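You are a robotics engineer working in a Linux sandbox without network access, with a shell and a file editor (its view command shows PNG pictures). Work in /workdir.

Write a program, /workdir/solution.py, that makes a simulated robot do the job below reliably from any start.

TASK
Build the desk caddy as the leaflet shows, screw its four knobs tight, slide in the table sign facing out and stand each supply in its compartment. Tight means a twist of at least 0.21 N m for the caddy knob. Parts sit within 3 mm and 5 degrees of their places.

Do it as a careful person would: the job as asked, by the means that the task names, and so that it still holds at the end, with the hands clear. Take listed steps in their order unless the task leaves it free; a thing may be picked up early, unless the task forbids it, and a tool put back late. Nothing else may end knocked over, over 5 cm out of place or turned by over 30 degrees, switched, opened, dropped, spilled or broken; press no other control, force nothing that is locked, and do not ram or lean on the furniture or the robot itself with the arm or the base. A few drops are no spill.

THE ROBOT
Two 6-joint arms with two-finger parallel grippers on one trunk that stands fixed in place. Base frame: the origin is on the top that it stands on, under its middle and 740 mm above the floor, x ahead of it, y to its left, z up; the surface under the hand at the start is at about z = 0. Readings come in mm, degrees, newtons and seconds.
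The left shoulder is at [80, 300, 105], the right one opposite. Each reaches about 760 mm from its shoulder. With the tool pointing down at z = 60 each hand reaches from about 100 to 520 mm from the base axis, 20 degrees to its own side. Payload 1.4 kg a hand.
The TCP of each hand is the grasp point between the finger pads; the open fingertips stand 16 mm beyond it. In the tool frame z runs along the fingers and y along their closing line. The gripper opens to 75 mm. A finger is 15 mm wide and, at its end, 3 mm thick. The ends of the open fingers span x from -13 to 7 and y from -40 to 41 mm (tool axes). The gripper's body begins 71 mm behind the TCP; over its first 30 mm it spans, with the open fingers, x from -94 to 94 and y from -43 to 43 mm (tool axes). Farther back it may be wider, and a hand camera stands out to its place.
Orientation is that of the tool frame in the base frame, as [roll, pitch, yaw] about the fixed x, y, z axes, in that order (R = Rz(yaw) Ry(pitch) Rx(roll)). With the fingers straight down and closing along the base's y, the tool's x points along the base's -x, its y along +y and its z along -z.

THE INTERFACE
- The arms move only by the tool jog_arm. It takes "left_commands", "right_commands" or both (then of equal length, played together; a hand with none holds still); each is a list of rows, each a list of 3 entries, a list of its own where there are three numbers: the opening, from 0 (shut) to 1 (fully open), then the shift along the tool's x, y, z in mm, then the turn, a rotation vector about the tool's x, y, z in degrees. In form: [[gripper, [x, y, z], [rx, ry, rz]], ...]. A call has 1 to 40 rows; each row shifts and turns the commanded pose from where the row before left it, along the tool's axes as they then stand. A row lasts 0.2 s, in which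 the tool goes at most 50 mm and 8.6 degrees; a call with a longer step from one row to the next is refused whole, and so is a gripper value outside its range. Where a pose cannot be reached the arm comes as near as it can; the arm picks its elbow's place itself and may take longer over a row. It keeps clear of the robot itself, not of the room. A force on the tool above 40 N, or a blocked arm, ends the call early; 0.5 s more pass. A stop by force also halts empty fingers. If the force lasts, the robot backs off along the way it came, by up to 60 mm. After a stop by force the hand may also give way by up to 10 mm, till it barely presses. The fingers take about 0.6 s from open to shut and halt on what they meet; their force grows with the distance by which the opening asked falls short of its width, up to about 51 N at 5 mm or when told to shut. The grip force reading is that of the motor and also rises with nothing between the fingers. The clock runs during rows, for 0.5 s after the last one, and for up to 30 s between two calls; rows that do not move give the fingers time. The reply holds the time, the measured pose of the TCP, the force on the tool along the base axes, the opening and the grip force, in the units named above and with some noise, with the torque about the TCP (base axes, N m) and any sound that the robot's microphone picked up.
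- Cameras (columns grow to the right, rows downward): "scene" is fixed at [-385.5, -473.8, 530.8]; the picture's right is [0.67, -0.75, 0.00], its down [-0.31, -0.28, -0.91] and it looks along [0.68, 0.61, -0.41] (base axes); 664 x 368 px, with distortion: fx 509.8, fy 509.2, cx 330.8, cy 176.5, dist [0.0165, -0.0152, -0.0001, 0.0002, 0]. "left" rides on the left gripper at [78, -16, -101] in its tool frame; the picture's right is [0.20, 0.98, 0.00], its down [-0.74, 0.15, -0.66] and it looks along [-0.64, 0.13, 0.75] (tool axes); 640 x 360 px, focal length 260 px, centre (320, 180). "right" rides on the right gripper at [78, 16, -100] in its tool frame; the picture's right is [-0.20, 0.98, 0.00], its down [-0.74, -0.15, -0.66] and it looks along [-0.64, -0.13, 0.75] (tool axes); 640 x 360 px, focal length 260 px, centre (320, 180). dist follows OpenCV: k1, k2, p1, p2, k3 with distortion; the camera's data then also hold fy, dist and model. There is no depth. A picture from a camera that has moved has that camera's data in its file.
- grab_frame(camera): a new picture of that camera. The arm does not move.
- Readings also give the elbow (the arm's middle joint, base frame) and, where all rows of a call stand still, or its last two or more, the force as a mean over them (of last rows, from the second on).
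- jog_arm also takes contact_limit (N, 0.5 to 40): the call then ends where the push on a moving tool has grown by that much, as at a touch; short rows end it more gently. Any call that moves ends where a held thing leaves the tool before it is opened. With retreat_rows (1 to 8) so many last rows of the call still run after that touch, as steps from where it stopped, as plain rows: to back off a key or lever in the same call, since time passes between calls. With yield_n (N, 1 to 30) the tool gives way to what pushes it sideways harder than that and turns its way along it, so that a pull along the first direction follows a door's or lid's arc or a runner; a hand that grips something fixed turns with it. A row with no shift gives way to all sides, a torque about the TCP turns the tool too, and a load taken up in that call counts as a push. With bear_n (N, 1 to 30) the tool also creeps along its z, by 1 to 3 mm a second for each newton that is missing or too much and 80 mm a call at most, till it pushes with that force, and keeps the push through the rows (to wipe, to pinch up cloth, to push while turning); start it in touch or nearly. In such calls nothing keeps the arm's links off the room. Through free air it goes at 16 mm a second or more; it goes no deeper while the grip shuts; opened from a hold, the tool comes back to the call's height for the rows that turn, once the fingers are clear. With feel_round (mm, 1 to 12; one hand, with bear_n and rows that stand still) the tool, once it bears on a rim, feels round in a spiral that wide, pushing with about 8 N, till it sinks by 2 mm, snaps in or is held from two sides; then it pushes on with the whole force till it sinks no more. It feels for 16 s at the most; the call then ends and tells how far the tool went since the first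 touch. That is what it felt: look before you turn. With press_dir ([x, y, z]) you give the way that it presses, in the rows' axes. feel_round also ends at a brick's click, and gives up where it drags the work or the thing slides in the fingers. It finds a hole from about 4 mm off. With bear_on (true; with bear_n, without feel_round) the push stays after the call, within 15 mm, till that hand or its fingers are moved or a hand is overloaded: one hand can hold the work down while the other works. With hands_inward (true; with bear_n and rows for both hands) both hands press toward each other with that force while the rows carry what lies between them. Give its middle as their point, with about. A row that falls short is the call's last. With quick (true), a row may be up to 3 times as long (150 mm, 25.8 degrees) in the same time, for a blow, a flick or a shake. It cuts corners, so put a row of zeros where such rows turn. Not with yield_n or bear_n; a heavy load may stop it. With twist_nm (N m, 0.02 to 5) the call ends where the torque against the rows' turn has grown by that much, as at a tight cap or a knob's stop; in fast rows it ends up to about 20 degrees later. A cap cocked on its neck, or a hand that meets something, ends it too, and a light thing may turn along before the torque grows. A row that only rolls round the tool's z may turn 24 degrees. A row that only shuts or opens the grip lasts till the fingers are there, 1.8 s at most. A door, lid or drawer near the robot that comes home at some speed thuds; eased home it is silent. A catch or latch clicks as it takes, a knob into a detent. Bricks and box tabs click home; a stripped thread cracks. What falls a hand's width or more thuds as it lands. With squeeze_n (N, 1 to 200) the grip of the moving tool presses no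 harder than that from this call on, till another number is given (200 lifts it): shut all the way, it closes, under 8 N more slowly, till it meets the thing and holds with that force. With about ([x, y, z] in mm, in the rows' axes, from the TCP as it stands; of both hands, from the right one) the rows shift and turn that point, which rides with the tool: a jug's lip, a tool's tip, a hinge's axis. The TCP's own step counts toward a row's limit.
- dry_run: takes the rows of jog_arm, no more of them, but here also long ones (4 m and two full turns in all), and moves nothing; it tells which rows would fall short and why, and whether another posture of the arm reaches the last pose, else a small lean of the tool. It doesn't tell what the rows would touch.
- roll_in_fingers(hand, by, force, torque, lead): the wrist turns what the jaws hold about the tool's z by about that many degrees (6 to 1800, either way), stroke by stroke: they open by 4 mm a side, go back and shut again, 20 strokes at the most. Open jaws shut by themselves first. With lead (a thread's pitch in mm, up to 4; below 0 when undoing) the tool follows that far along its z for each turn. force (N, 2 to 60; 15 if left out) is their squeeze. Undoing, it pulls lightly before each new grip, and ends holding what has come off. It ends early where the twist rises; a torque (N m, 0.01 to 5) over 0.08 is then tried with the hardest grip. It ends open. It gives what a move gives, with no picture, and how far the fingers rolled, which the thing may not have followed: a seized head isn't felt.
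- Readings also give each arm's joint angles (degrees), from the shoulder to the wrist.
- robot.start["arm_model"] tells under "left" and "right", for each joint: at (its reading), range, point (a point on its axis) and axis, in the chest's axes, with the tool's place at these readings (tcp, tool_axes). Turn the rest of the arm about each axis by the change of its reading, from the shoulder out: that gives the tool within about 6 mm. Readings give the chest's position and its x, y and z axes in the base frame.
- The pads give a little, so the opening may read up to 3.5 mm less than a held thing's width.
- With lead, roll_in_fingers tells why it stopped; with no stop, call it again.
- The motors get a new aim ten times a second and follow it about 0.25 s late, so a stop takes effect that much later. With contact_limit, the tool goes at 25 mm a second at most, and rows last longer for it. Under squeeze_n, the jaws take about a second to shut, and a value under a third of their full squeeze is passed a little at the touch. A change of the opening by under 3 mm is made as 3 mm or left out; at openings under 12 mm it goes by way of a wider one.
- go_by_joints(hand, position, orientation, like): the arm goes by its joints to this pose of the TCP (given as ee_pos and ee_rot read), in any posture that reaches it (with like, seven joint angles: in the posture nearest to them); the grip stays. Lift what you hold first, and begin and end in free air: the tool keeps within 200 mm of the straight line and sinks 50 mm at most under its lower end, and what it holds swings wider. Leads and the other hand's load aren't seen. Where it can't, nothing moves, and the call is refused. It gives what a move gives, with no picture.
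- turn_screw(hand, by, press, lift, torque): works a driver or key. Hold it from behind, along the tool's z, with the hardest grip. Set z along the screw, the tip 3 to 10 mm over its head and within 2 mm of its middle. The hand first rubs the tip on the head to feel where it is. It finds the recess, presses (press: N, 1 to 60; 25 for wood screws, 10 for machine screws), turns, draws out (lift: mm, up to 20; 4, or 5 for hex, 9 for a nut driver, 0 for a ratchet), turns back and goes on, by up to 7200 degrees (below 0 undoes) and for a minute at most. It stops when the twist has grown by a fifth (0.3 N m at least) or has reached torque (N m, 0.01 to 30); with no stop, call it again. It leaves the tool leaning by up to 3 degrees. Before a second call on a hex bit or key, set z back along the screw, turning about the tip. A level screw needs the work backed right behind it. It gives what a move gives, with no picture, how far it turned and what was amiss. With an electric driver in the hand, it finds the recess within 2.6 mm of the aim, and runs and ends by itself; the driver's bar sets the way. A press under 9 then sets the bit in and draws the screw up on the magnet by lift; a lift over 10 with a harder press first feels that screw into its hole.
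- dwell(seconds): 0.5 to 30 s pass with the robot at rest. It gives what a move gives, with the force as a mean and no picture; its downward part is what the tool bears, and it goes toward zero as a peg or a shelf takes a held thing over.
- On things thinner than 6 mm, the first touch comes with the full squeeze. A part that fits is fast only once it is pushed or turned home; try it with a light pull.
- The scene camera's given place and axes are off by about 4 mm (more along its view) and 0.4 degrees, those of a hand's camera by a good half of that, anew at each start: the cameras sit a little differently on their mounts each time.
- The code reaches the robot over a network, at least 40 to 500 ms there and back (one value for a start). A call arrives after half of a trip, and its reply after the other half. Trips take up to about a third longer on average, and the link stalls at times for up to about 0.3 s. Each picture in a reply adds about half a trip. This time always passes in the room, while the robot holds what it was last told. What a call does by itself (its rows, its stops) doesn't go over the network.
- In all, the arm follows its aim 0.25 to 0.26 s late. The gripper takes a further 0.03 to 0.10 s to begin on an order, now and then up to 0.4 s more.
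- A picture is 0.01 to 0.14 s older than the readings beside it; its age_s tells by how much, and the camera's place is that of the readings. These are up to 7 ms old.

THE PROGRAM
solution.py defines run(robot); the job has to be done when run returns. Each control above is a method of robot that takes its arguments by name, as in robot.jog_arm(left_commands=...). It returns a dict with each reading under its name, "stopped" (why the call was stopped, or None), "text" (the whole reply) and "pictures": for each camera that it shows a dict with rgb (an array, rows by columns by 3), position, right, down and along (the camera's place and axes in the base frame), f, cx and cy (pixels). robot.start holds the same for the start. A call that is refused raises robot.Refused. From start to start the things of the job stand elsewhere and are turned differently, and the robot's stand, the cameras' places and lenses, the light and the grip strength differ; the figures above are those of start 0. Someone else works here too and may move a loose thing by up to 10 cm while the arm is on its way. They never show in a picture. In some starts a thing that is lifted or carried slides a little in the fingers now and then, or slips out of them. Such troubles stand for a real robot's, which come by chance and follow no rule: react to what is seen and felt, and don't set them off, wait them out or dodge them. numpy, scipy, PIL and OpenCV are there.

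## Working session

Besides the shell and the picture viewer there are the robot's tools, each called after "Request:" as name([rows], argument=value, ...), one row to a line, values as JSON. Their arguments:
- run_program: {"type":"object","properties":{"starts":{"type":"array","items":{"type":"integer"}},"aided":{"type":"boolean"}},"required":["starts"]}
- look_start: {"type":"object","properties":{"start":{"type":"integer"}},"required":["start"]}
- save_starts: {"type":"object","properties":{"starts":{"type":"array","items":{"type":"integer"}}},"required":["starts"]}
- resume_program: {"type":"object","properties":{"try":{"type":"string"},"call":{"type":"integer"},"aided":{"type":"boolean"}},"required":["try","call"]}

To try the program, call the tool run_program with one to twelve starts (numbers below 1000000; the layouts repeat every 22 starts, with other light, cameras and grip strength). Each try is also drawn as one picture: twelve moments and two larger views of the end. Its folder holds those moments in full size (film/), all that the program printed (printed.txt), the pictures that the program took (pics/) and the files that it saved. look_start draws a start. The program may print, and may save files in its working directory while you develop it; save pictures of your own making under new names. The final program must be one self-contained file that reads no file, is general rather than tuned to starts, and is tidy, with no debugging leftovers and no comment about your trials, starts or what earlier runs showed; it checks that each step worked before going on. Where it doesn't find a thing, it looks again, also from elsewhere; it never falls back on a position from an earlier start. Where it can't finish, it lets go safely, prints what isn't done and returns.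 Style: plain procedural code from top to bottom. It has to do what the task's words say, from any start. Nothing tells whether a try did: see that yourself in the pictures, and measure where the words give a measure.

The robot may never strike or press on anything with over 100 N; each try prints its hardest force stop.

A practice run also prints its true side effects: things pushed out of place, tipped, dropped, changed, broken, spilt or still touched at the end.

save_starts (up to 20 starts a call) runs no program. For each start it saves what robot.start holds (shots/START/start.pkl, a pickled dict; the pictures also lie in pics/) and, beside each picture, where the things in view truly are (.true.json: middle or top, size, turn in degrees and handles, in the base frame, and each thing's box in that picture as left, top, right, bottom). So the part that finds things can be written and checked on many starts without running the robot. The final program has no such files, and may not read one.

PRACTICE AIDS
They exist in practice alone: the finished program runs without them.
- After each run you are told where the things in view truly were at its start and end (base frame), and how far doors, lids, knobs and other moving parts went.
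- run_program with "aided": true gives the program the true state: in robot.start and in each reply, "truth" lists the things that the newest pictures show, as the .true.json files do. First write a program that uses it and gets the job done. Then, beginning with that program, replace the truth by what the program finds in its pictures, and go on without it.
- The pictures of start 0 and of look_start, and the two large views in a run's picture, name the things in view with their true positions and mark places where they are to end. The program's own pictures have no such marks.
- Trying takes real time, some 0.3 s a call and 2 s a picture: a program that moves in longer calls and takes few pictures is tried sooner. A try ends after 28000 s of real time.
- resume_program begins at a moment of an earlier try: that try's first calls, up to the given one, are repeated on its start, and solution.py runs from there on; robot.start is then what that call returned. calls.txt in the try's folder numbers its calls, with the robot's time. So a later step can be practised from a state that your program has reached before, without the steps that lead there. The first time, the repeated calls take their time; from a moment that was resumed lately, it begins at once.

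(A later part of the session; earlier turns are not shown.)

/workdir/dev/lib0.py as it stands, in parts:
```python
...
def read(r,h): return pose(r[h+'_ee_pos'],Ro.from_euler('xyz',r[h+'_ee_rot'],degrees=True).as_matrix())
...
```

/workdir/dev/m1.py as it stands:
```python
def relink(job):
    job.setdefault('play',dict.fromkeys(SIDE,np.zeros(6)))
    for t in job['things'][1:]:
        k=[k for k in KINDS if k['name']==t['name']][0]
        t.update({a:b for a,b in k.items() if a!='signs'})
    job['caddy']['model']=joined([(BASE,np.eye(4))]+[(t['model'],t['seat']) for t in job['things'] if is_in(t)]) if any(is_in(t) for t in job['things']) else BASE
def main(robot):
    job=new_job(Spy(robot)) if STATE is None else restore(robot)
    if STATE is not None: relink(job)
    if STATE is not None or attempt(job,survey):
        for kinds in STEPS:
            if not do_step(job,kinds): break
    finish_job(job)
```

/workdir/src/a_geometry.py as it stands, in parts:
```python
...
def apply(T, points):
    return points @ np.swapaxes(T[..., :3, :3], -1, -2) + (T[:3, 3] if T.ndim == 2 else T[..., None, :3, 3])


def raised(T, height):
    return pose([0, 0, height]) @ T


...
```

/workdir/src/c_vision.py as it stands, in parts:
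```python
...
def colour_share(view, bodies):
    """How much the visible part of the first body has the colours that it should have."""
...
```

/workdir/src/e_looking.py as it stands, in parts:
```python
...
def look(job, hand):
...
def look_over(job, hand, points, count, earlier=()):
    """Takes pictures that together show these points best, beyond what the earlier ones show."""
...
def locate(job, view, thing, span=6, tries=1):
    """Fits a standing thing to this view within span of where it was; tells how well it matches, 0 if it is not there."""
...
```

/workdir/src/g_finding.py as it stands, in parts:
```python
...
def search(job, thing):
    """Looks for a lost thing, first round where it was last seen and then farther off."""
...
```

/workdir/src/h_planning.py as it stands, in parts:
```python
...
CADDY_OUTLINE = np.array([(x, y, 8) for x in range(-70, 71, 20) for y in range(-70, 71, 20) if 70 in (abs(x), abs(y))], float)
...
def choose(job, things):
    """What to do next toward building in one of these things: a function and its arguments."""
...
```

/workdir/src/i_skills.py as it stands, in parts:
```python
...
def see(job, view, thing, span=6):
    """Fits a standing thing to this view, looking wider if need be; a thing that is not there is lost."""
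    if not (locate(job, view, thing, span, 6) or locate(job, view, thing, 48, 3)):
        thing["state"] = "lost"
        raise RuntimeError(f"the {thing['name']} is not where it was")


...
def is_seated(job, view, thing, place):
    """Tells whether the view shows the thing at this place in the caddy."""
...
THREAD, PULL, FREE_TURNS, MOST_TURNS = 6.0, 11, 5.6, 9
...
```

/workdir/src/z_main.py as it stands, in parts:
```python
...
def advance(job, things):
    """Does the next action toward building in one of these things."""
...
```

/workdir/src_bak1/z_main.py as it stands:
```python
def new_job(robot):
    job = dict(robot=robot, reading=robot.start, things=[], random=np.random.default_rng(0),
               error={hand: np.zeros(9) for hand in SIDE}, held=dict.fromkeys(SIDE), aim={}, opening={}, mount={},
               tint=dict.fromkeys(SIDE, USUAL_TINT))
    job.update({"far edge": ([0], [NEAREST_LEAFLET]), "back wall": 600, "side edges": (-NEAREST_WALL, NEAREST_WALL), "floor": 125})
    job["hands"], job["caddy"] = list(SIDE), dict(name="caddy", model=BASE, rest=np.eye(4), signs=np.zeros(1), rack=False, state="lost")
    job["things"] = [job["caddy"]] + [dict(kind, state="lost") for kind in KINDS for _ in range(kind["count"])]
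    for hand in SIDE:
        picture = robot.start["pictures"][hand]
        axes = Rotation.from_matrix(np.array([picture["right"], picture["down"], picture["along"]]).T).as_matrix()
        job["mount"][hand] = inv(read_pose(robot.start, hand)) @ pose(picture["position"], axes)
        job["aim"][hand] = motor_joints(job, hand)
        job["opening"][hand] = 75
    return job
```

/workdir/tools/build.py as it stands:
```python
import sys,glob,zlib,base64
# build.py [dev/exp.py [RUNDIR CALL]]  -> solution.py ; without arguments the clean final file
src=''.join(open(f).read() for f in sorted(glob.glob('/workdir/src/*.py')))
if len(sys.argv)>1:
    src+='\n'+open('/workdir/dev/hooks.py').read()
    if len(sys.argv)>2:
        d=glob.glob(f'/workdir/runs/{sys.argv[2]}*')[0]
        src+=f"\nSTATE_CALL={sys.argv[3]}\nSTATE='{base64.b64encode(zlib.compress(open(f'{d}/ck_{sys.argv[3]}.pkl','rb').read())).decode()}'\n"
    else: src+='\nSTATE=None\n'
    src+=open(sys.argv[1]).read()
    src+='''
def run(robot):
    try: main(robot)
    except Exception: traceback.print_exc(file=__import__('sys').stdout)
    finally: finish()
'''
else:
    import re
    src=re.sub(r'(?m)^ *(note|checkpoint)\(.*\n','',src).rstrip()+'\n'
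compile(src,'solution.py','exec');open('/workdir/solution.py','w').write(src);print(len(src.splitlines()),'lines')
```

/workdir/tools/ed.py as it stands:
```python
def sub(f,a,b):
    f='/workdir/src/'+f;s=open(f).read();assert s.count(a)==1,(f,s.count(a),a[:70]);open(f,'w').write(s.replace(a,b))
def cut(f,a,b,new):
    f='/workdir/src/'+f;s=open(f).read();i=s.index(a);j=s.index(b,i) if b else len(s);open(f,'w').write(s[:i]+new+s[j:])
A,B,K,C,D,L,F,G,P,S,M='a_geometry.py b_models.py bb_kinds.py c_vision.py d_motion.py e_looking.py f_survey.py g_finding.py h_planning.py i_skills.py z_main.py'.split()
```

```bash
cd /workdir && cat src/i_skills.py src/z_main.py; cat dev/hooks.py
```

```text
# ---------------------------------------------------------------- taking and letting go

AT_GRASP = [2.2, 2.2, 2.2, 2, 2, 2.5]


def see(job, view, thing, span=6):
    """Fits a standing thing to this view, looking wider if need be; a thing that is not there is lost."""
    if not (locate(job, view, thing, span, 6) or locate(job, view, thing, 48, 3)):
        thing["state"] = "lost"
        raise RuntimeError(f"the {thing['name']} is not where it was")


def see_held(job, view):
    thing = job["held"][view["hand"]]
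    if not locate_in_hand(job, view, thing):
        raise RuntimeError(f"the {thing['name']} does not sit in the fingers as it should")


def reach_round(job, hand, thing, grasp, part):
    """Brings the open fingers to this grasp, guided by the camera; gives up if the thing stands otherwise than planned."""
    planned, short, lags = thing["pose"], grasp @ pose([0, 0, -22]), []
    before = planned @ grasp @ pose([0, 0, -part["standoff"]])
    job["opening"][hand] = part["thickness"] + WAY_IN
    travel(job, hand, joints_to_reach(job, hand, before))
    for attempt in range(8):
        view = look(job, hand)
        see(job, view, thing, 6 if attempt else 28)
        if np.abs(offset(planned, thing["pose"])).max() > 10:
            move_straight(job, hand, before)
            return False
        miss, way_in = offset(thing["pose"] @ short, view["tool"]), (thing["pose"] @ grasp)[:3, Z]
        note("reach miss", miss)
        if (np.abs(miss) < np.array([1.8, 1.5, 4, 1.3, 1.3, 1.3]) * (1 + attempt / 8)).all():
            carry_on(job, hand, (22 - miss[Z]) * way_in)
            settle(job, hand, thing["pose"] @ grasp, AT_GRASP)
            return True
        approach(job, hand, thing["pose"] @ short, lags, -12 * way_in)
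    raise RuntimeError(f"the hand does not settle over the {thing['name']}")


def shut_on(job, hand, thickness, squeeze=200):
    """Shuts the fingers; tells whether they hold something of this thickness."""
    set_opening(job, hand, 0, rest=6, squeeze_n=squeeze)
    width = job["reading"][hand + "_gripper_width"]
    note("width", width, thickness)
    return max(1.2, thickness - 4) < width < thickness + 2.5


def take(job, hand, thing, grasp):
    """Picks up a standing thing, unless the hand has it already; tells whether it stood as planned."""
    if job["held"][hand]:
        return True
    if not reach_round(job, hand, thing, grasp, thing):
        return False
    view = look(job, hand)
    locate(job, view, thing)
    note("at grasp", offset(thing["pose"] @ grasp, view["tool"]))
    if not shut_on(job, hand, thing["thickness"], thing["squeeze"]):
        raise RuntimeError(f"the fingers missed the {thing['name']}")
    grip = flat_grip(grasp, inv(thing["pose"]) @ view["tool"])
    thing.update({"state": "held", "grip": grip, "flat grip": grip, "fits": []})
    job["held"][hand] = thing
    carry_on(job, hand, [0, 0, LIFT])
    see_held(job, look(job, hand))
    return True


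def note_sag(job, hand):
    """Notes how far the free hand hangs under its aim."""
    job["sag"] = (true_pose(job, hand, job["aim"][hand]) - true_pose(job, hand))[Z, 3]


def open_up(job, hand, thickness):
    """Takes the push off and opens the fingers a little."""
    carry_on(job, hand, [0, 0, (true_pose(job, hand) - true_pose(job, hand, job["aim"][hand]))[Z, 3] + job["sag"]])
    set_opening(job, hand, thickness + WAY_OUT, rest=3)


def let_go(job, hand):
    thing = job["held"][hand]
    open_up(job, hand, thing["thickness"])
    job["held"][hand], thing["state"] = None, "lost"
    carry_on(job, hand, [0, 0, 45], mm=12)


def set_down(job, hand, spot):
    """Stands the held thing on the table."""
    thing, lags = job["held"][hand], []
    travel(job, hand, joints_to_reach(job, hand, raised(spot, 40) @ inv(thing["grip"])))
    for _ in range(3):
        see_held(job, look(job, hand))
        approach(job, hand, raised(spot, 12) @ inv(thing["grip"]), lags, [0, 0, 10])
    note_sag(job, hand)
    carry_on(job, hand, [0, 0, -5 - (true_pose(job, hand) @ thing["grip"])[Z, 3]], mm=4)
    let_go(job, hand)
    thing.update(state="loose", pose=spot, rest=thing["rests"][0])
    see(job, look(job, hand), thing, 12)


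def relay(job, hand, thing, grasp, spot):
    if take(job, hand, thing, grasp):
        set_down(job, hand, spot)


def slide_caddy(job, hand, part, grasp, goal):
    """Slides and turns the caddy on the table by one of its parts."""
    caddy = job["caddy"]
    if not reach_round(job, hand, caddy, grasp, part):
        return
    note_sag(job, hand)
    shut_on(job, hand, part["thickness"])
    path, aim = slide_path(caddy["pose"], goal), true_pose(job, hand, job["aim"][hand])
    drive(job, hand, joints_to_reach(job, hand, path @ inv(caddy["pose"]) @ aim))
    caddy["pose"] = levelled(true_pose(job, hand) @ inv(grasp), np.eye(4))
    open_up(job, hand, part["thickness"])
    carry_on(job, hand, [0, 0, 50], mm=12)
    see(job, look(job, hand), caddy, 16)


# ---------------------------------------------------------------- putting things into the caddy

SEARCH = [(0, 0), (0, 0), (0, 0.8), (0, -0.8), (0.8, 0), (-0.8, 0), (0.8, 1.4), (-0.8, -1.4)]


def from_seat(job, hand, seat, q=None):
    """How far the held thing is from its seat in the caddy, along and about the seat's axes."""
    return offset(job["caddy"]["pose"] @ seat, true_pose(job, hand, q) @ job["held"][hand]["grip"])


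def line_up(job, hand, place, lags):
    """Brings the held thing to this place over the caddy, guided by the camera."""
    thing, caddy = job["held"][hand], job["caddy"]
    for attempt in range(10):
        approach(job, hand, caddy["pose"] @ place @ inv(thing["grip"]), lags, [0, 0, 10])
        view = look(job, hand)
        see(job, view, caddy)
        see_held(job, view)
        miss = from_seat(job, hand, place)
        note("line up miss", miss)
        if (np.abs(miss) < np.array([0.9, 0.8, 2.5, 0.9, 0.9, 0.7 if has_heading(thing) else 9]) * (1 + attempt / 6)).all():
            return note_sag(job, hand)
    raise RuntimeError(f"the {thing['name']} does not settle over its seat")


def lower_to(job, hand, seat, height):
    """Leads the held thing toward this height over its seat; tells how high it has come to rest."""
    carry_on(job, hand, [0, 0, height - from_seat(job, hand, seat, job["aim"][hand])[Z] + job["sag"]], mm=4)
    note("lower", height, from_seat(job, hand, seat), job["reading"][hand + "_wrist_force"])
    return from_seat(job, hand, seat)[Z]


def jiggle(job, hand, seat, size):
    """Shifts and turns the held thing a little each way, to free it from an edge."""
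    frame, start = job["caddy"]["pose"] @ seat, true_pose(job, hand, job["aim"][hand])
    steps = size * np.array([(1, 0, 0), (0, 1, 0.4), (-1, 0, 0), (0, -1, -0.4), (0.7, 0.7, -0.4), (-0.7, -0.7, 0.4), (0.3, 0.3, 0), (0, 0, 0)])
    drive(job, hand, joints_to_reach(job, hand, np.array([frame @ upright(x, y, 0, yaw) @ inv(frame) @ start for x, y, yaw in steps])))
    note("jiggle", from_seat(job, hand, seat))
    return from_seat(job, hand, seat)[Z]


def slide_down(job, hand, seat, start, end):
    """Leads the held thing down between two heights, freeing it where it catches; tells whether it got there."""
    for height in np.linspace(start, end, int((start - end) / 9) + 2)[1:]:
        reached, allowed = lower_to(job, hand, seat, height - 3 * (height == end)), height + (1.8 if height == end else 3.5)
        for size in (2.5, 5, 7):
            if reached > allowed:
                reached = jiggle(job, hand, seat, size)
        if reached > allowed:
            return False
    return True


def enter_level(job, hand, seat, lags, _):
    entry = job["held"][hand]["entry"]
    line_up(job, hand, raised(seat, entry + 3), lags)
    return lower_to(job, hand, seat, entry - 7) < entry - 3.5


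def enter_by_corner(job, hand, seat, lags, end):
    """Dips one corner of a plate into its groove, pushes it home there and brings the other corner down."""
    plate = job["held"][hand]
    half, mouth = plate["model"]["bounds"][1][X], raised(seat, plate["entry"])

    def place(x, y, z, slant, yaw):
        tilt = end * slant * np.degrees(np.arcsin(4 / half))
        return mouth @ pose([end * (half + x), y, z], spin(Z, yaw) @ spin(Y, tilt)) @ pose([-end * half, 0, 0])

    def lead(*keys):
        """Leads the plate through these places; tells the heights of its two corners over the mouth."""
        places = [place(*k) for a, b in zip(keys, keys[1:]) for k in np.linspace(a, b, int(np.abs(np.subtract(a, b)).max() / 1.5) + 3)[1:]]
        tools = job["caddy"]["pose"] @ np.array(places) @ inv(plate["grip"])
        drive(job, hand, joints_to_reach(job, hand, tools) + usual_lag(lags))
        corners = apply(inv(job["caddy"]["pose"] @ mouth) @ true_pose(job, hand) @ plate["grip"], np.outer([end, -end], [half, 0, 0]))
        note("corners", corners[0, X] * end - half, corners[:, Y], corners[:, Z], job["reading"][hand + "_wrist_force"])
        return corners[:, Z]

    over, dipped, level = (-1.8, 0, 3, 1, 0), (-1.8, 0, -5.5, 1, 0), (3.5, 0, -7, 0, 0)
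    line_up(job, hand, place(*over), lags)
    if lead(over, dipped)[0] > -3 and lead(dipped, (-1.8, 5, -5.5, 1, 0), (-1.8, -5, -5.5, 1, 0), dipped)[0] > -3:
        return False
    if lead(dipped, (4, 0, -7, 1, 0), level).max() > -3:
        lead(level, (3.5, 0, -7, 0, 3), (3.5, 0, -7, 0, -3), level)
    return lead(level, (0, 0, -9, 0, 0)).max() < -3.5


def insert(job, hand, seat):
    """Feels for the mouth of the seat and slides the held thing in."""
    thing, lags = job["held"][hand], []
    for attempt, (x, y) in enumerate(SEARCH):
        enter = enter_by_corner if thing["rack"] else enter_level
        if (enter(job, hand, seat @ upright(x, y), lags, (-1) ** attempt)
                and slide_down(job, hand, seat, thing["entry"] - 9, thing["release"])):
            return
        lower_to(job, hand, seat, thing["entry"] + 12)
    raise RuntimeError(f"the {thing['name']} does not go in")


def is_seated(job, view, thing, place):
    """Tells whether the view shows the thing at this place in the caddy."""
    expected = job["caddy"]["pose"] @ place
    bodies = [dict(thing, pose=expected)] + scene(job, view, dict(thing, pose=expected))[1:]
    share = fit(view, bodies, [1, 1, 4, 1, 1, 1 if has_heading(thing) else 1e-3], stages=ROUGH_TO_FINE[1:])
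    miss = offset(expected, bodies[0]["pose"])
    note("seated", thing["name"], share, colour_share(view, bodies), miss)
    return share > 0.3 and colour_share(view, bodies) > 0.3 and np.abs(miss).max() < 3


def build_in(job, thing, seat, state):
    thing.update(state=state, seat=seat)
    job["caddy"]["model"] = joined([(BASE, np.eye(4))] + [(t["model"], t["seat"]) for t in job["things"] if is_in(t)])


def build(job, hand, thing, grasp, seat):
    """Takes a thing, puts it into its seat and checks that it is there."""
    caddy, threaded = job["caddy"], bool(thing["swing"])
    if not take(job, hand, thing, grasp):
        return
    travel(job, hand, joints_to_reach(job, hand, caddy["pose"] @ raised(seat, waiting_height(job, thing)) @ inv(thing["grip"])))
    planned = caddy["pose"]
    view = look(job, hand)
    see(job, view, caddy, 16)
    see_held(job, view)
    if np.abs(offset(planned, caddy["pose"])).max() > 15:
        return
    checkpoint(job, "over the seat " + thing["name"])
    move_straight(job, hand, caddy["pose"] @ raised(seat, thing["entry"] + 16) @ inv(thing["grip"]), 15)
    (start_thread if threaded else insert)(job, hand, seat)
    let_go(job, hand)
    view = look(job, hand)
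    see(job, view, caddy, 12)
    is_seated(job, view, thing, raised(seat, THREAD * threaded))
    build_in(job, thing, seat, "started" if threaded else "built")


# ---------------------------------------------------------------- screwing the knobs

THREAD, PULL, FREE_TURNS, MOST_TURNS = 6.0, 11, 5.6, 9
SNUG, TIGHT, IDLE_TWIST = 0.12, 0.33, 0.08
AT_KNOB = [2.2, 2.2, 1.5, 2, 2, 4]


def twist_on(job, hand):
    return job["reading"][hand + "_moment"][Z]


def press_on(job, hand, force):
    """Presses down with about this force: enough to keep the caddy put, too little to slide the fingers down the knob."""
    for _ in range(3):
        missing = force - job["reading"][hand + "_wrist_force"][Z]
        if missing > 2.5:
            carry_on(job, hand, [0, 0, -min(missing, 12)], mm=8)


def turn_round(job, hand, middle, degrees, step, sink=0, **options):
    """Turns the aim clockwise round this point of the tool; tells whether the twist that was asked for ended that."""
    start = raised(true_pose(job, hand, job["aim"][hand]), -sink)
    axis, turns = pose(apply(start, middle)), np.linspace(0, -degrees, int(degrees / step + 1.99))[0 if sink else 1:]
    path = joints_to_reach(job, hand, axis @ pose(R=spin(Z, turns)) @ inv(axis) @ start)
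    grown = drive(job, hand, path[np.minimum.accumulate(joint_room(path)) > 1], **options)
    note("turn", degrees, grown, twist_on(job, hand), job["reading"][hand + "_wrist_force"], job["reading"][hand + "_gripper_width"], (inv(job["caddy"]["pose"]) @ true_pose(job, hand))[Z, 3] - RIM - 0.6)
    return grown


def comes_along(job, hand, seat):
    """Pulls lightly at the held knob; tells whether the caddy rises with it."""
    caddy, knob, fits = job["caddy"], job["held"][hand], []
    lower_to(job, hand, seat, THREAD + PULL)
    view = look(job, hand)
    for rise in (0, PULL / 2):
        seen = dict(caddy, pose=raised(caddy["pose"], rise))
        share = fit(view, [seen] + scene(job, view, caddy)[1:], [4, 4, 8, 3, 3, 3])
        fits.append((share, offset(seen["pose"] @ seat, knob["pose"])[Z]))
    note("pull", np.array(fits).ravel())
    return max(fits)[1] < THREAD + 0.4 * PULL


def start_thread(job, hand, seat):
    """Sets the knob on its stud, gives it a first turn and tries whether the thread has caught."""
    knob = job["held"][hand]
    line_up(job, hand, raised(seat, knob["entry"] + 4), [])
    lower_to(job, hand, seat, THREAD - 4)
    jiggle(job, hand, seat, 3)
    turn_round(job, hand, knob["grip"][:3, 3], -knob["swing"][-1], STROKE_STEP)
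    if not comes_along(job, hand, seat):
        raise RuntimeError("the knob's thread has not caught")
    lower_to(job, hand, seat, THREAD - 1)
    knob.update(turned=-knob["swing"][-1], idle=[IDLE_TWIST], pulls=0)


def pull_tight(job, hand, knob):
    """Turns a snug knob on in small steps; returns the highest twist beyond that of idle turning."""
    twists, idle = [], max(IDLE_TWIST, np.median(knob["idle"]))
    press_on(job, hand, min(13 + 2 * knob["pulls"], 18))
    while len(twists) < 12 and max(twists, default=0) < TIGHT:
        turn_round(job, hand, np.zeros(3), 3.5, 1.8)
        twists.append(twist_on(job, hand) - idle)
    note("PULLED", np.array(twists), idle)
    knob["pulls"] += max(twists) > SNUG
    return max(twists)


def tighten(job, hand, knob, grasps):
    """Turns a knob through these grasps, stroke by stroke, till it is snug, and then pulls it tight."""
    caddy, stroke, snug = job["caddy"], STROKE_STEP * (len(grasps) - 1), knob["pulls"] > 0
    if not reach_round(job, hand, caddy, grasps[0], knob):
        return
    while knob["turned"] < MOST_TURNS * 360:
        settle(job, hand, caddy["pose"] @ grasps[0], AT_KNOB)
        if not shut_on(job, hand, knob["thickness"]):
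            build_in(job, knob, None, "lost")
            raise RuntimeError("the knob is not on its stud")
        start, twist = true_pose(job, hand, job["aim"][hand]), 0
        if snug:
            twist = pull_tight(job, hand, knob)
            snug = twist > SNUG
        elif knob["turned"] + stroke < FREE_TURNS * 360:
            snug = turn_round(job, hand, np.zeros(3), stroke, 3 * STROKE_STEP, 7, quick=True, twist_nm=2 * SNUG)
            knob["idle"].append(twist_on(job, hand))
        else:
            press_on(job, hand, 11)
            snug = turn_round(job, hand, np.zeros(3), stroke, STROKE_STEP, twist_nm=SNUG)
        angle = wrap(yaw_of(start @ inv(true_pose(job, hand))) - 150) + 150
        knob["turned"] += max(30, angle)
        move_straight(job, hand, turned(start, -angle), 12, 8, rest=0)
        job["opening"][hand] = knob["thickness"] + WAY_IN + 8
        if twist > max(TIGHT - 0.03 * max(knob["pulls"] - 2, 0), 0.26):
            knob["state"] = "built"
            drive(job, hand, [], rest=3)
            return carry_on(job, hand, [0, 0, 45], mm=12)
        back = np.r_[[angle] * 3, np.linspace(angle, 0, int(abs(angle) / 22) + 2)]
        drive(job, hand, joints_to_reach(job, hand, raised(turned(start, -back), 1)), quick=True)
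        see(job, look(job, hand), caddy, 12)
    raise RuntimeError("the knob does not come tight")
# ---------------------------------------------------------------- the job

def new_job(robot):
    caddy = dict(name="caddy", model=BASE, rest=np.eye(4), signs=np.zeros(1), rack=False, state="lost")
    job = {"robot": robot, "reading": robot.start, "random": np.random.default_rng(0), "troubles": 0,
           "caddy": caddy, "things": [caddy] + [dict(kind, state="lost") for kind in KINDS for _ in range(kind["count"])],
           "racks": [], "far edge": ([0], [NEAREST_LEAFLET]), "back wall": 600, "side edges": (-NEAREST_WALL, NEAREST_WALL),
           "floor": OVER_EVERYTHING, "hands": list(SIDE), "at work": None, "held": dict.fromkeys(SIDE),
           "error": dict.fromkeys(SIDE, np.zeros(9)), "tint": dict.fromkeys(SIDE, USUAL_TINT),
           "opening": dict.fromkeys(SIDE, 75), "play": dict.fromkeys(SIDE, np.zeros(6)), "aim": {}, "mount": {}}
    for hand in SIDE:
        picture = robot.start["pictures"][hand]
        axes = Rotation.from_matrix(np.array([picture["right"], picture["down"], picture["along"]]).T).as_matrix()
        job["mount"][hand] = inv(read_pose(robot.start, hand)) @ pose(picture["position"], axes)
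        job["aim"][hand] = motor_joints(job, hand)
    return job


def attempt(job, action, *arguments):
    """Runs an action; tells whether it went without a mishap."""
    try:
        action(job, *arguments)
        return True
    except (RuntimeError, job["robot"].Refused) as trouble:
        print("Trouble:", trouble)
        return False


def recover(job):
    """After a mishap, notes whether the hand still has its thing, lets go of anything else and lifts the hand clear."""
    hand = job["at work"]
    if hand:
        thing, width = job["held"][hand], job["reading"][hand + "_gripper_width"]
        if thing and width < max(1.2, thing["thickness"] - 5):
            job["held"][hand], thing["state"] = None, "lost"
        if not job["held"][hand] and job["opening"][hand] == 0 and width > 1.2:
            set_opening(job, hand, width + WAY_OUT, rest=3)
        start = true_pose(job, hand, job["aim"][hand])
        path = straight_path(job, hand, start, raised(start, np.clip(150 - start[Z, 3], 5, 70)), 10)
        drive(job, hand, path[np.minimum.accumulate(joint_room(path)) > 1])


def advance(job, things):
    """Does the next action toward building in one of these things."""
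    for thing in [job["caddy"]] + things:
        if thing["state"] == "lost":
            search(job, thing)
    action, plan = choose(job, things)
    action(job, *plan)


def do_step(job, kinds):
    """Builds in all things of these kinds, trying again after mishaps; tells whether they are all in."""
    names, job["troubles"] = [kind["name"] for kind in kinds], 0
    for _ in range(40):
        left = [t for t in job["things"] if t["name"] in names and t["state"] != "built"]
        if not left or job["troubles"] > 8:
            break
        checkpoint(job, "before " + left[0]["name"])
        if not attempt(job, advance, left):
            job["troubles"] += 1
            attempt(job, recover)
    return not left


def put_away(job, hand):
    """Sets down what the hand still holds and parks it."""
    if job["held"][hand]:
        spots = free_spots(job, job["held"][hand], 300)
        tools = spots @ inv(job["held"][hand]["grip"])
        set_down(job, hand, spots[strain(job, hand, np.stack([tools, raised(tools, 50)], 1), 50).argmin()])
    park(job, hand)


def finish_job(job):
    for hand in sorted(SIDE, key=lambda hand: hand != job["at work"]):
        attempt(job, put_away, hand)
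    left = [t["name"] for t in job["things"][1:] if t["state"] != "built"]
    print("Not done: " + ", ".join(left) if left else "The caddy is built and filled.")


def run(robot):
    job = new_job(robot)
    if attempt(job, survey):
        for kinds in STEPS:
            if not do_step(job, kinds):
                break
    finish_job(job)
# ---- dev hooks
import pickle,time,base64,zlib,traceback
np.set_printoptions(precision=2,suppress=True,linewidth=190)
LOG=[];DEV=dict(calls=0,t0=time.time(),t=0,ck=[])
import builtins
NOTES=open('notes.txt','w')
def note(*a):
    builtins.print(f"[{DEV['calls']} {DEV['t']:.0f}s]",*[round(float(x),2) if isinstance(x,(float,np.floating)) else x for x in a],file=NOTES,flush=True)
def print(*a):
    note(*a);builtins.print(f"[{DEV['calls']}]",*a)
def strip(job): return {k:v for k,v in job.items() if k not in('robot','views')}
def checkpoint(job,name):
    j=strip(job);j['reading']={k:v for k,v in j['reading'].items() if k!='pictures'}
    pickle.dump(j,open(f"ck_{DEV['calls']}.pkl",'wb'));note('CHECKPOINT',name)
class Spy:
    Refused=None
    def __init__(s,robot): s.r=robot;s.start=robot.start;s.Refused=robot.Refused
    def __getattr__(s,n):
        f=getattr(s.r,n)
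        def g(**k):
            DEV['calls']+=1;r=f(**k);DEV['t']=r.get('t',DEV['t'])
            if r.get('truth') is not None: DEV['truth']=r['truth']
            if r.get('stopped'): note('STOPPED',n,r['stopped'][:150])
            LOG.append(('call',DEV['calls'],n,k,{a:b for a,b in r.items() if a!='pictures'}))
            return r
        return g
_look=look
def look(job,hand):
    v=_look(job,hand)
    LOG.append(('view',DEV['calls'],dict(png=cv2.imencode('.png',v['rgb'].astype(np.uint8))[1],f=v['focal'],c=v['centre'],hand=hand,tint=job['tint'][hand],free=v['free'],joints=v['joints'],width=job['reading'][hand+'_gripper_width'],tool=v['tool'],camera=v['camera'],
        things=[{k:(x.copy() if isinstance(x,np.ndarray) else x) for k,x in t.items() if k!='model'} for t in job['things']])))
    return v
_drive=drive
def drive(job,hand,path,rest=1,**o):
    a=job['aim'][hand].copy();q0=motor_joints(job,hand);r=_drive(job,hand,path,rest,**o)
    LOG.append(('drive',DEV['calls'],hand,a,np.array(path),q0,motor_joints(job,hand),o,r));return r
def truth(name): return [(t['centre'],t.get('yaw'),t.get('tilt')) for t in DEV.get('truth',[]) if name in t['name']]
def finish():
    pickle.dump(LOG,open('log.pkl','wb'));note('real time',time.time()-DEV['t0'])
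def restore(robot):
    job=pickle.loads(zlib.decompress(base64.b64decode(STATE)));job['robot']=Spy(robot);job['views']=[];DEV['calls']=STATE_CALL;return job
```

```bash
cd /workdir && cat > /tmp/e.py <<'EOF'
exec(open('/workdir/tools/ed.py').read())
cut(M,'def advance(job, things):','def do_step','''def advance(job, things):
    """Does the next action toward building in one of these things; a lost one is looked for at once and again at last."""
    for thing in [job["caddy"]] + things:
        if thing["state"] == "lost" and (thing is job["caddy"] or not thing["missing"] or all(t["missing"] for t in things)):
            thing["missing"] = True
            search(job, thing)
        thing["missing"] = thing["state"] == "lost"
    action, plan = choose(job, [t for t in things if not t["missing"]])
    action(job, *plan)


''')
sub(M,'dict(kind, state="lost") for','dict(kind, state="lost", missing=False) for')
sub(S,'''    return share > 0.3 and colour_share(view, bodies) > 0.3 and np.abs(miss).max() < 3
''','''    return share > 0.3 and colour_share(view, bodies) > 0.3 and np.abs(miss).max() < 4.5


def check_seated(job, hand, thing, place):
    """Looks whether the thing that was let go sits at this place in the caddy, also from other sides."""
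    view = look(job, hand)
    for _ in range(3):
        if locate(job, view, job["caddy"], 12, 6) and is_seated(job, view, thing, place):
            return
        view, = look_over(job, hand, apply(job["caddy"]["pose"], CADDY_OUTLINE), 1, [view]) or [view]
    raise RuntimeError(f"the {thing['name']} does not sit in its seat")
''')
sub(S,'''    view = look(job, hand)
    see(job, view, caddy, 12)
    is_seated(job, view, thing, raised(seat, THREAD * threaded))
''','''    check_seated(job, hand, thing, raised(seat, THREAD * threaded))
''')
EOF
python3 /tmp/e.py && python3 tools/build.py dev/m1.py && cat dev/off.py && cat tools/ev.sh tools/nt.sh && ls runs/031_start0 | head -20; du -sh runs; df -h /workdir | tail -1
```

```text
2066 lines
import glob,sys,pickle
sys.path.insert(0,'/workdir/tools')
from mont import mont
for f in sorted(glob.glob('/workdir/src/*.py')): exec(compile(open(f).read(),f,'exec'))
np.set_printoptions(precision=2,suppress=True,linewidth=190)
def note(*a): print(*[round(float(x),2) if isinstance(x,(float,np.floating)) else x for x in a])
def checkpoint(*a): pass
def rundir(r): return sorted(glob.glob(f'/workdir/runs/{r}*'))[0]
def log(r): return pickle.load(open(rundir(r)+'/log.pkl','rb'))
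def ck(r,c): return pickle.load(open(rundir(r)+f'/ck_{c}.pkl','rb'))
def toview(d):
    rgb=cv2.imdecode(d['png'],1);v=dict(rgb=rgb,like=colour_maps(rgb,d.get('tint',USUAL_TINT)),focal=d['f'],centre=d['c'],camera=d['camera'],hand=d['hand'],joints=d['joints'],tool=d['tool'],fingers=finger_model(d['width']),things=d['things'],width=d['width'])
    v['free']=d['free'] if 'free' in d else open_view(dict(mount={d['hand']:inv(d['tool'])@d['camera']},held={d['hand']:None}),d['hand'],d['width']);return v
def views(r,calls=None): return {l[1]:toview(l[2]) for l in log(r) if l[0]=='view' and (calls is None or l[1] in calls)}
def draw(view,bodies=(),s=2,crop=None,gamma=.8):
    im=cv2.resize(np.clip(255*(view['rgb']/255)**gamma,0,255).astype(np.uint8)[...,::-1],None,fx=s,fy=s,interpolation=cv2.INTER_CUBIC)
    for n,b in enumerate(bodies):
        E=visible_edges(view,[b]+[c for c in bodies if c is not b]) if len(b['model']['points']) else None
        for p,N in zip((project(view,apply(b['pose'],E['points']))+.5)*s-.5,E['normals']):
            t=np.array([N[1],-N[0]])*s*.4;cv2.line(im,tuple(np.round((p-t)*8).astype(int)),tuple(np.round((p+t)*8).astype(int)),(255,0,255),1,cv2.LINE_AA,3)
    im=im[::-1,::-1].copy()
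    if crop: x,y,a,b=crop;im=im[max(0,int((y-b)*s)):int((y+b)*s),max(0,int((x-a)*s)):int((x+a)*s)].copy()
    return im
def classes(view):
    pal=np.array([[120,160,120],[120,190,230],[30,70,140],[0,0,255],[0,255,255],[0,255,0],[255,0,0],[200,200,0],[255,255,255],[0,140,255],[255,0,160],[60,60,60],[0,0,0]],float)
    M=view['like'].astype(float);return (pal[M.argmax(0)]*M.max(0)[...,None]).astype(np.uint8)[::-1,::-1].copy()
class Fake:
    def __init__(s,n): s.start=pickle.load(open(f'/workdir/shots/{n}/start.pkl','rb'))
def pfit(builder,p0,cases,rounds=4,prior=2.0,leeway=(3,3,3,2,2,2)):
    """cases: [view,pose,other bodies]; fits the builder's parameters and every pose"""
    from scipy.spatial import cKDTree
    p=np.array(p0,float);n=len(p)
    for it in range(rounds):
        M=builder(*p);P=[builder(*(p+.1*e)) for e in np.eye(n)];H=np.eye(n)/prior**2;g=(np.array(p0)-p)/prior**2;res=[]
        for c in cases:
            v=c[0];b=dict(model=M,pose=c[1]);B=[b]+c[2];fit(v,B,leeway,stages=ROUGH_TO_FINE[(0 if it==0 else 3):]);c[1]=b['pose']
            E=visible_edges(v,B);px=project(v,apply(b['pose'],E['points']));sh,cl=match_by_contrast(v,px,E,2.5 if it<rounds-2 else 1.5)
            w=cl/(1+(sh/.7)**2);J=[]
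            def allpts(m):
                eye=apply(inv(b['pose']),v['camera'][:3,3]);pts=[m['points']];ds=[m['directions']]
                for x,y,r,z0,z1,_ in m['cylinders']:
                    dx,dy=eye[:2]-(x,y)
                    if np.hypot(dx,dy)>1.2*r and z1-z0>=2:
                        hs=spaced(z0,z1,m['step'])[:,None]*[0,0,1]
                        for a in np.arctan2(dy,dx)+np.arccos(r/np.hypot(dx,dy))*np.array([1,-1]): pts.append([x+r*np.cos(a),y+r*np.sin(a),0]+hs);ds.append(np.tile([0,0,1.],(len(hs),1)))
                return np.vstack(pts),np.vstack(ds)
            A,D=allpts(M);d0=D[cKDTree(A).query(E['points'])[1]]
            for m in P:
                A2,D2=allpts(m);k=cKDTree(np.c_[A2,10*D2]).query(np.c_[E['points'],10*d0])[1];dl=A2[k]-E['points'];dl-=(dl*(d0+D2[k])/2).sum(1)[:,None]*(d0+D2[k])/2;dl[np.linalg.norm(dl,axis=1)>.3]=0
                J.append(((project(v,apply(b['pose'],E['points']+dl))-px)*E['normals']).sum(1)/.1)
            for e in np.eye(6): J.append(((project(v,apply(nudge(b['pose'],.01*e),E['points']))-px)*E['normals']).sum(1)/.01)
            J=np.array(J).T;A_=J.T@(J*w[:,None])*4;A_[n:,n:]+=np.diag(1/np.square(leeway));b_=J.T@(w*sh)*4
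            K=A_[:n,n:]@np.linalg.inv(A_[n:,n:]);H+=A_[:n,:n]-K@A_[n:,:n];g+=b_[:n]-K@b_[n:];res.append(np.sqrt((w*sh**2).sum()/w.sum()))
        p=p+np.linalg.solve(H,g);print(p,'sd',np.sqrt(np.diag(np.linalg.inv(H))),'rms',np.mean(res).round(2))
    return p
def th(v,n): return next(t for t in v['things'] if t['name']==n)
def fing(v): return dict(model=v['fingers'],pose=v['tool'])
import json
def old_survey(r):
    job=pickle.load(open(sorted(glob.glob(rundir(r)+'/ck_*.pkl'))[0],'rb'));V=[]
    for c,v in views(r).items():
        if v['width']<5 and v['joints'][3]<100 and v['hand'] in (job['hands'] if len(job['hands'])==2 else ['left']): v['call']=c;place_camera(job,v);V.append(v)
    job['tint']={}
    for h in {v['hand'] for v in V}: measure_tint(job,[v for v in V if v['hand']==h])
    return job,V
def true_things(n):
    out={}
    for f in glob.glob(f'/workdir/shots/{n}/**/*.true.json',recursive=True):
        d=json.load(open(f))
        for t in (d if isinstance(d,list) else d['things']): out[t['name'],tuple(np.round(t['centre']))]=t
    return list(out.values())
def ortho(V,step=2.5):
    P=table_places(step);F=P.reshape(-1,3);acc=np.zeros(P.shape);W=np.zeros(P.shape[:2])
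    for v in V:
        w=(sight_of(v['camera'],v['free'],F).reshape(P.shape[:2]))**3;acc+=w[...,None]*sample(v['rgb'],project(v,P));W+=w
    return (acc/(W[...,None]+1e-9))[::-1,::-1,::-1].astype(np.uint8).copy()
def run_truth(r):
    out={}
    for l in log(r):
        if l[0]=='call':
            for t in l[4].get('truth') or []: out[t['name'],tuple(np.round(t['centre']))]=t
    return list(out.values())
def report(job,tr):
    pairs=[]
    for t in job['things']:
        key=t['name'].split()[0].replace('caddy','base');c=[u for u in tr if key in u['name'] and (key!='glue' or t['name'] in u['name'])]
        if t['state']=='lost': print('  LOST',t['name'],[u['centre'] for u in c]);continue
        if not c: print('  ?',t['name'],t['pose'][:2,3]);continue
        pairs.append((t,min(c,key=lambda u:np.linalg.norm(t['pose'][:2,3]-u['centre'][:2]))))
    A=np.array([t['pose'][:3,3] for t,u in pairs]);B=np.array([u['centre'] for t,u in pairs])
    x=least_squares(lambda x:(apply(upright(x[0],x[1],0,x[2]),A)-B)[:,:2].ravel(),[0,0,0.],loss='cauchy',f_scale=4).x;D=np.linalg.norm((apply(upright(x[0],x[1],0,x[2]),A)-B)[:,:2],axis=1);print('  frame',x,'median',np.median(D).round(1))
    for (t,u),d in zip(pairs,D):
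        a=wrap(yaw_of(t['pose'])+x[2]-u['yaw'],360 if len(t['signs'])>1 else 180) if has_heading(t) else 0
        if d>10 or abs(a)>8: print('  OFF',t['name'],t['pose'][:2,3],u['centre'],round(d),round(a),t['signs'])
def relinked(job):
    for t in job['things'][1:]: t.update({a:b for a,b in [k for k in KINDS if k['name']==t['name']][0].items() if a!='signs'})
    return job
def last_ck(r,call):
    return relinked(ck(r,max(c for c in (int(f.split('_')[-1][:-4]) for f in glob.glob(rundir(r)+'/ck_*.pkl')) if c<=call)))
def gaps_by_term(job,hand,q,width):
    q=q[None];(c,r),(L,lr)=arm_balls(job,hand,q,width);out=[]
    for nm,C,R in (('hand',c,r),('link',L,lr)):
        for t in standing_things(job)+job['racks']:
            g=[gap_to_thing(t,C[:,i:i+1],R[i:i+1])[0] for i in range(len(R))];out.append((min(g),nm,int(np.argmin(g)),t.get('name','rack')))
        out+=[(gap_to_room(job,C,R)[0],nm,'room'),(gap_to_balls(C,R,MAST_BALLS[:,:3],MAST_BALLS[:,3])[0],nm,'mast')]
        for k,(a,b) in enumerate(arm_balls(job,other(hand),PARKED,75)): out.append((gap_to_balls(C,R,a,b)[0],nm,'parked',k))
    out+=[(gap_to_balls(c,r,COLUMN_BALLS[:,:3],COLUMN_BALLS[:,3])[0],'column'),(gap_to_balls(c,r,L[:,:5],lr[:5])[0],'self')]
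    return [(round(float(o[0]),1),)+o[1:] for o in sorted(out,key=lambda o:o[0])[:5]]
#!/bin/bash
# ev.sh RUNDIR [pattern] : main events
grep -E "${2:-Trouble|choice|STOPPED|seated|width|Traceback|Error}" /workdir/runs/$1/notes.txt | sed -E 's/  +/ /g; s/\[ /[/g; s/ \]/]/g' | cut -c1-${3:-130}
#!/bin/bash
# nt.sh RUNDIR FROM TO [exclude pattern] : notes between two calls
awk -v a=$2 -v b=$3 '{c=substr($1,2)+0; if(c>=a&&c<=b) print}' /workdir/runs/$1/notes.txt | grep -v -E "${4:-^$}" | sed -E 's/  +/ /g; s/\[ /[/g; s/ \]/]/g' | cut -c1-${5:-150}
calls.txt
ck_601.pkl
ck_681.pkl
ck_705.pkl
ck_729.pkl
ck_756.pkl
ck_783.pkl
ck_810.pkl
ck_838.pkl
ck_864.pkl
film
film.png
log.pkl
notes.txt
pics
printed.txt
solution.py
2.9G	runs
/dev/vda        252G  4.3G   77G   6% /
```

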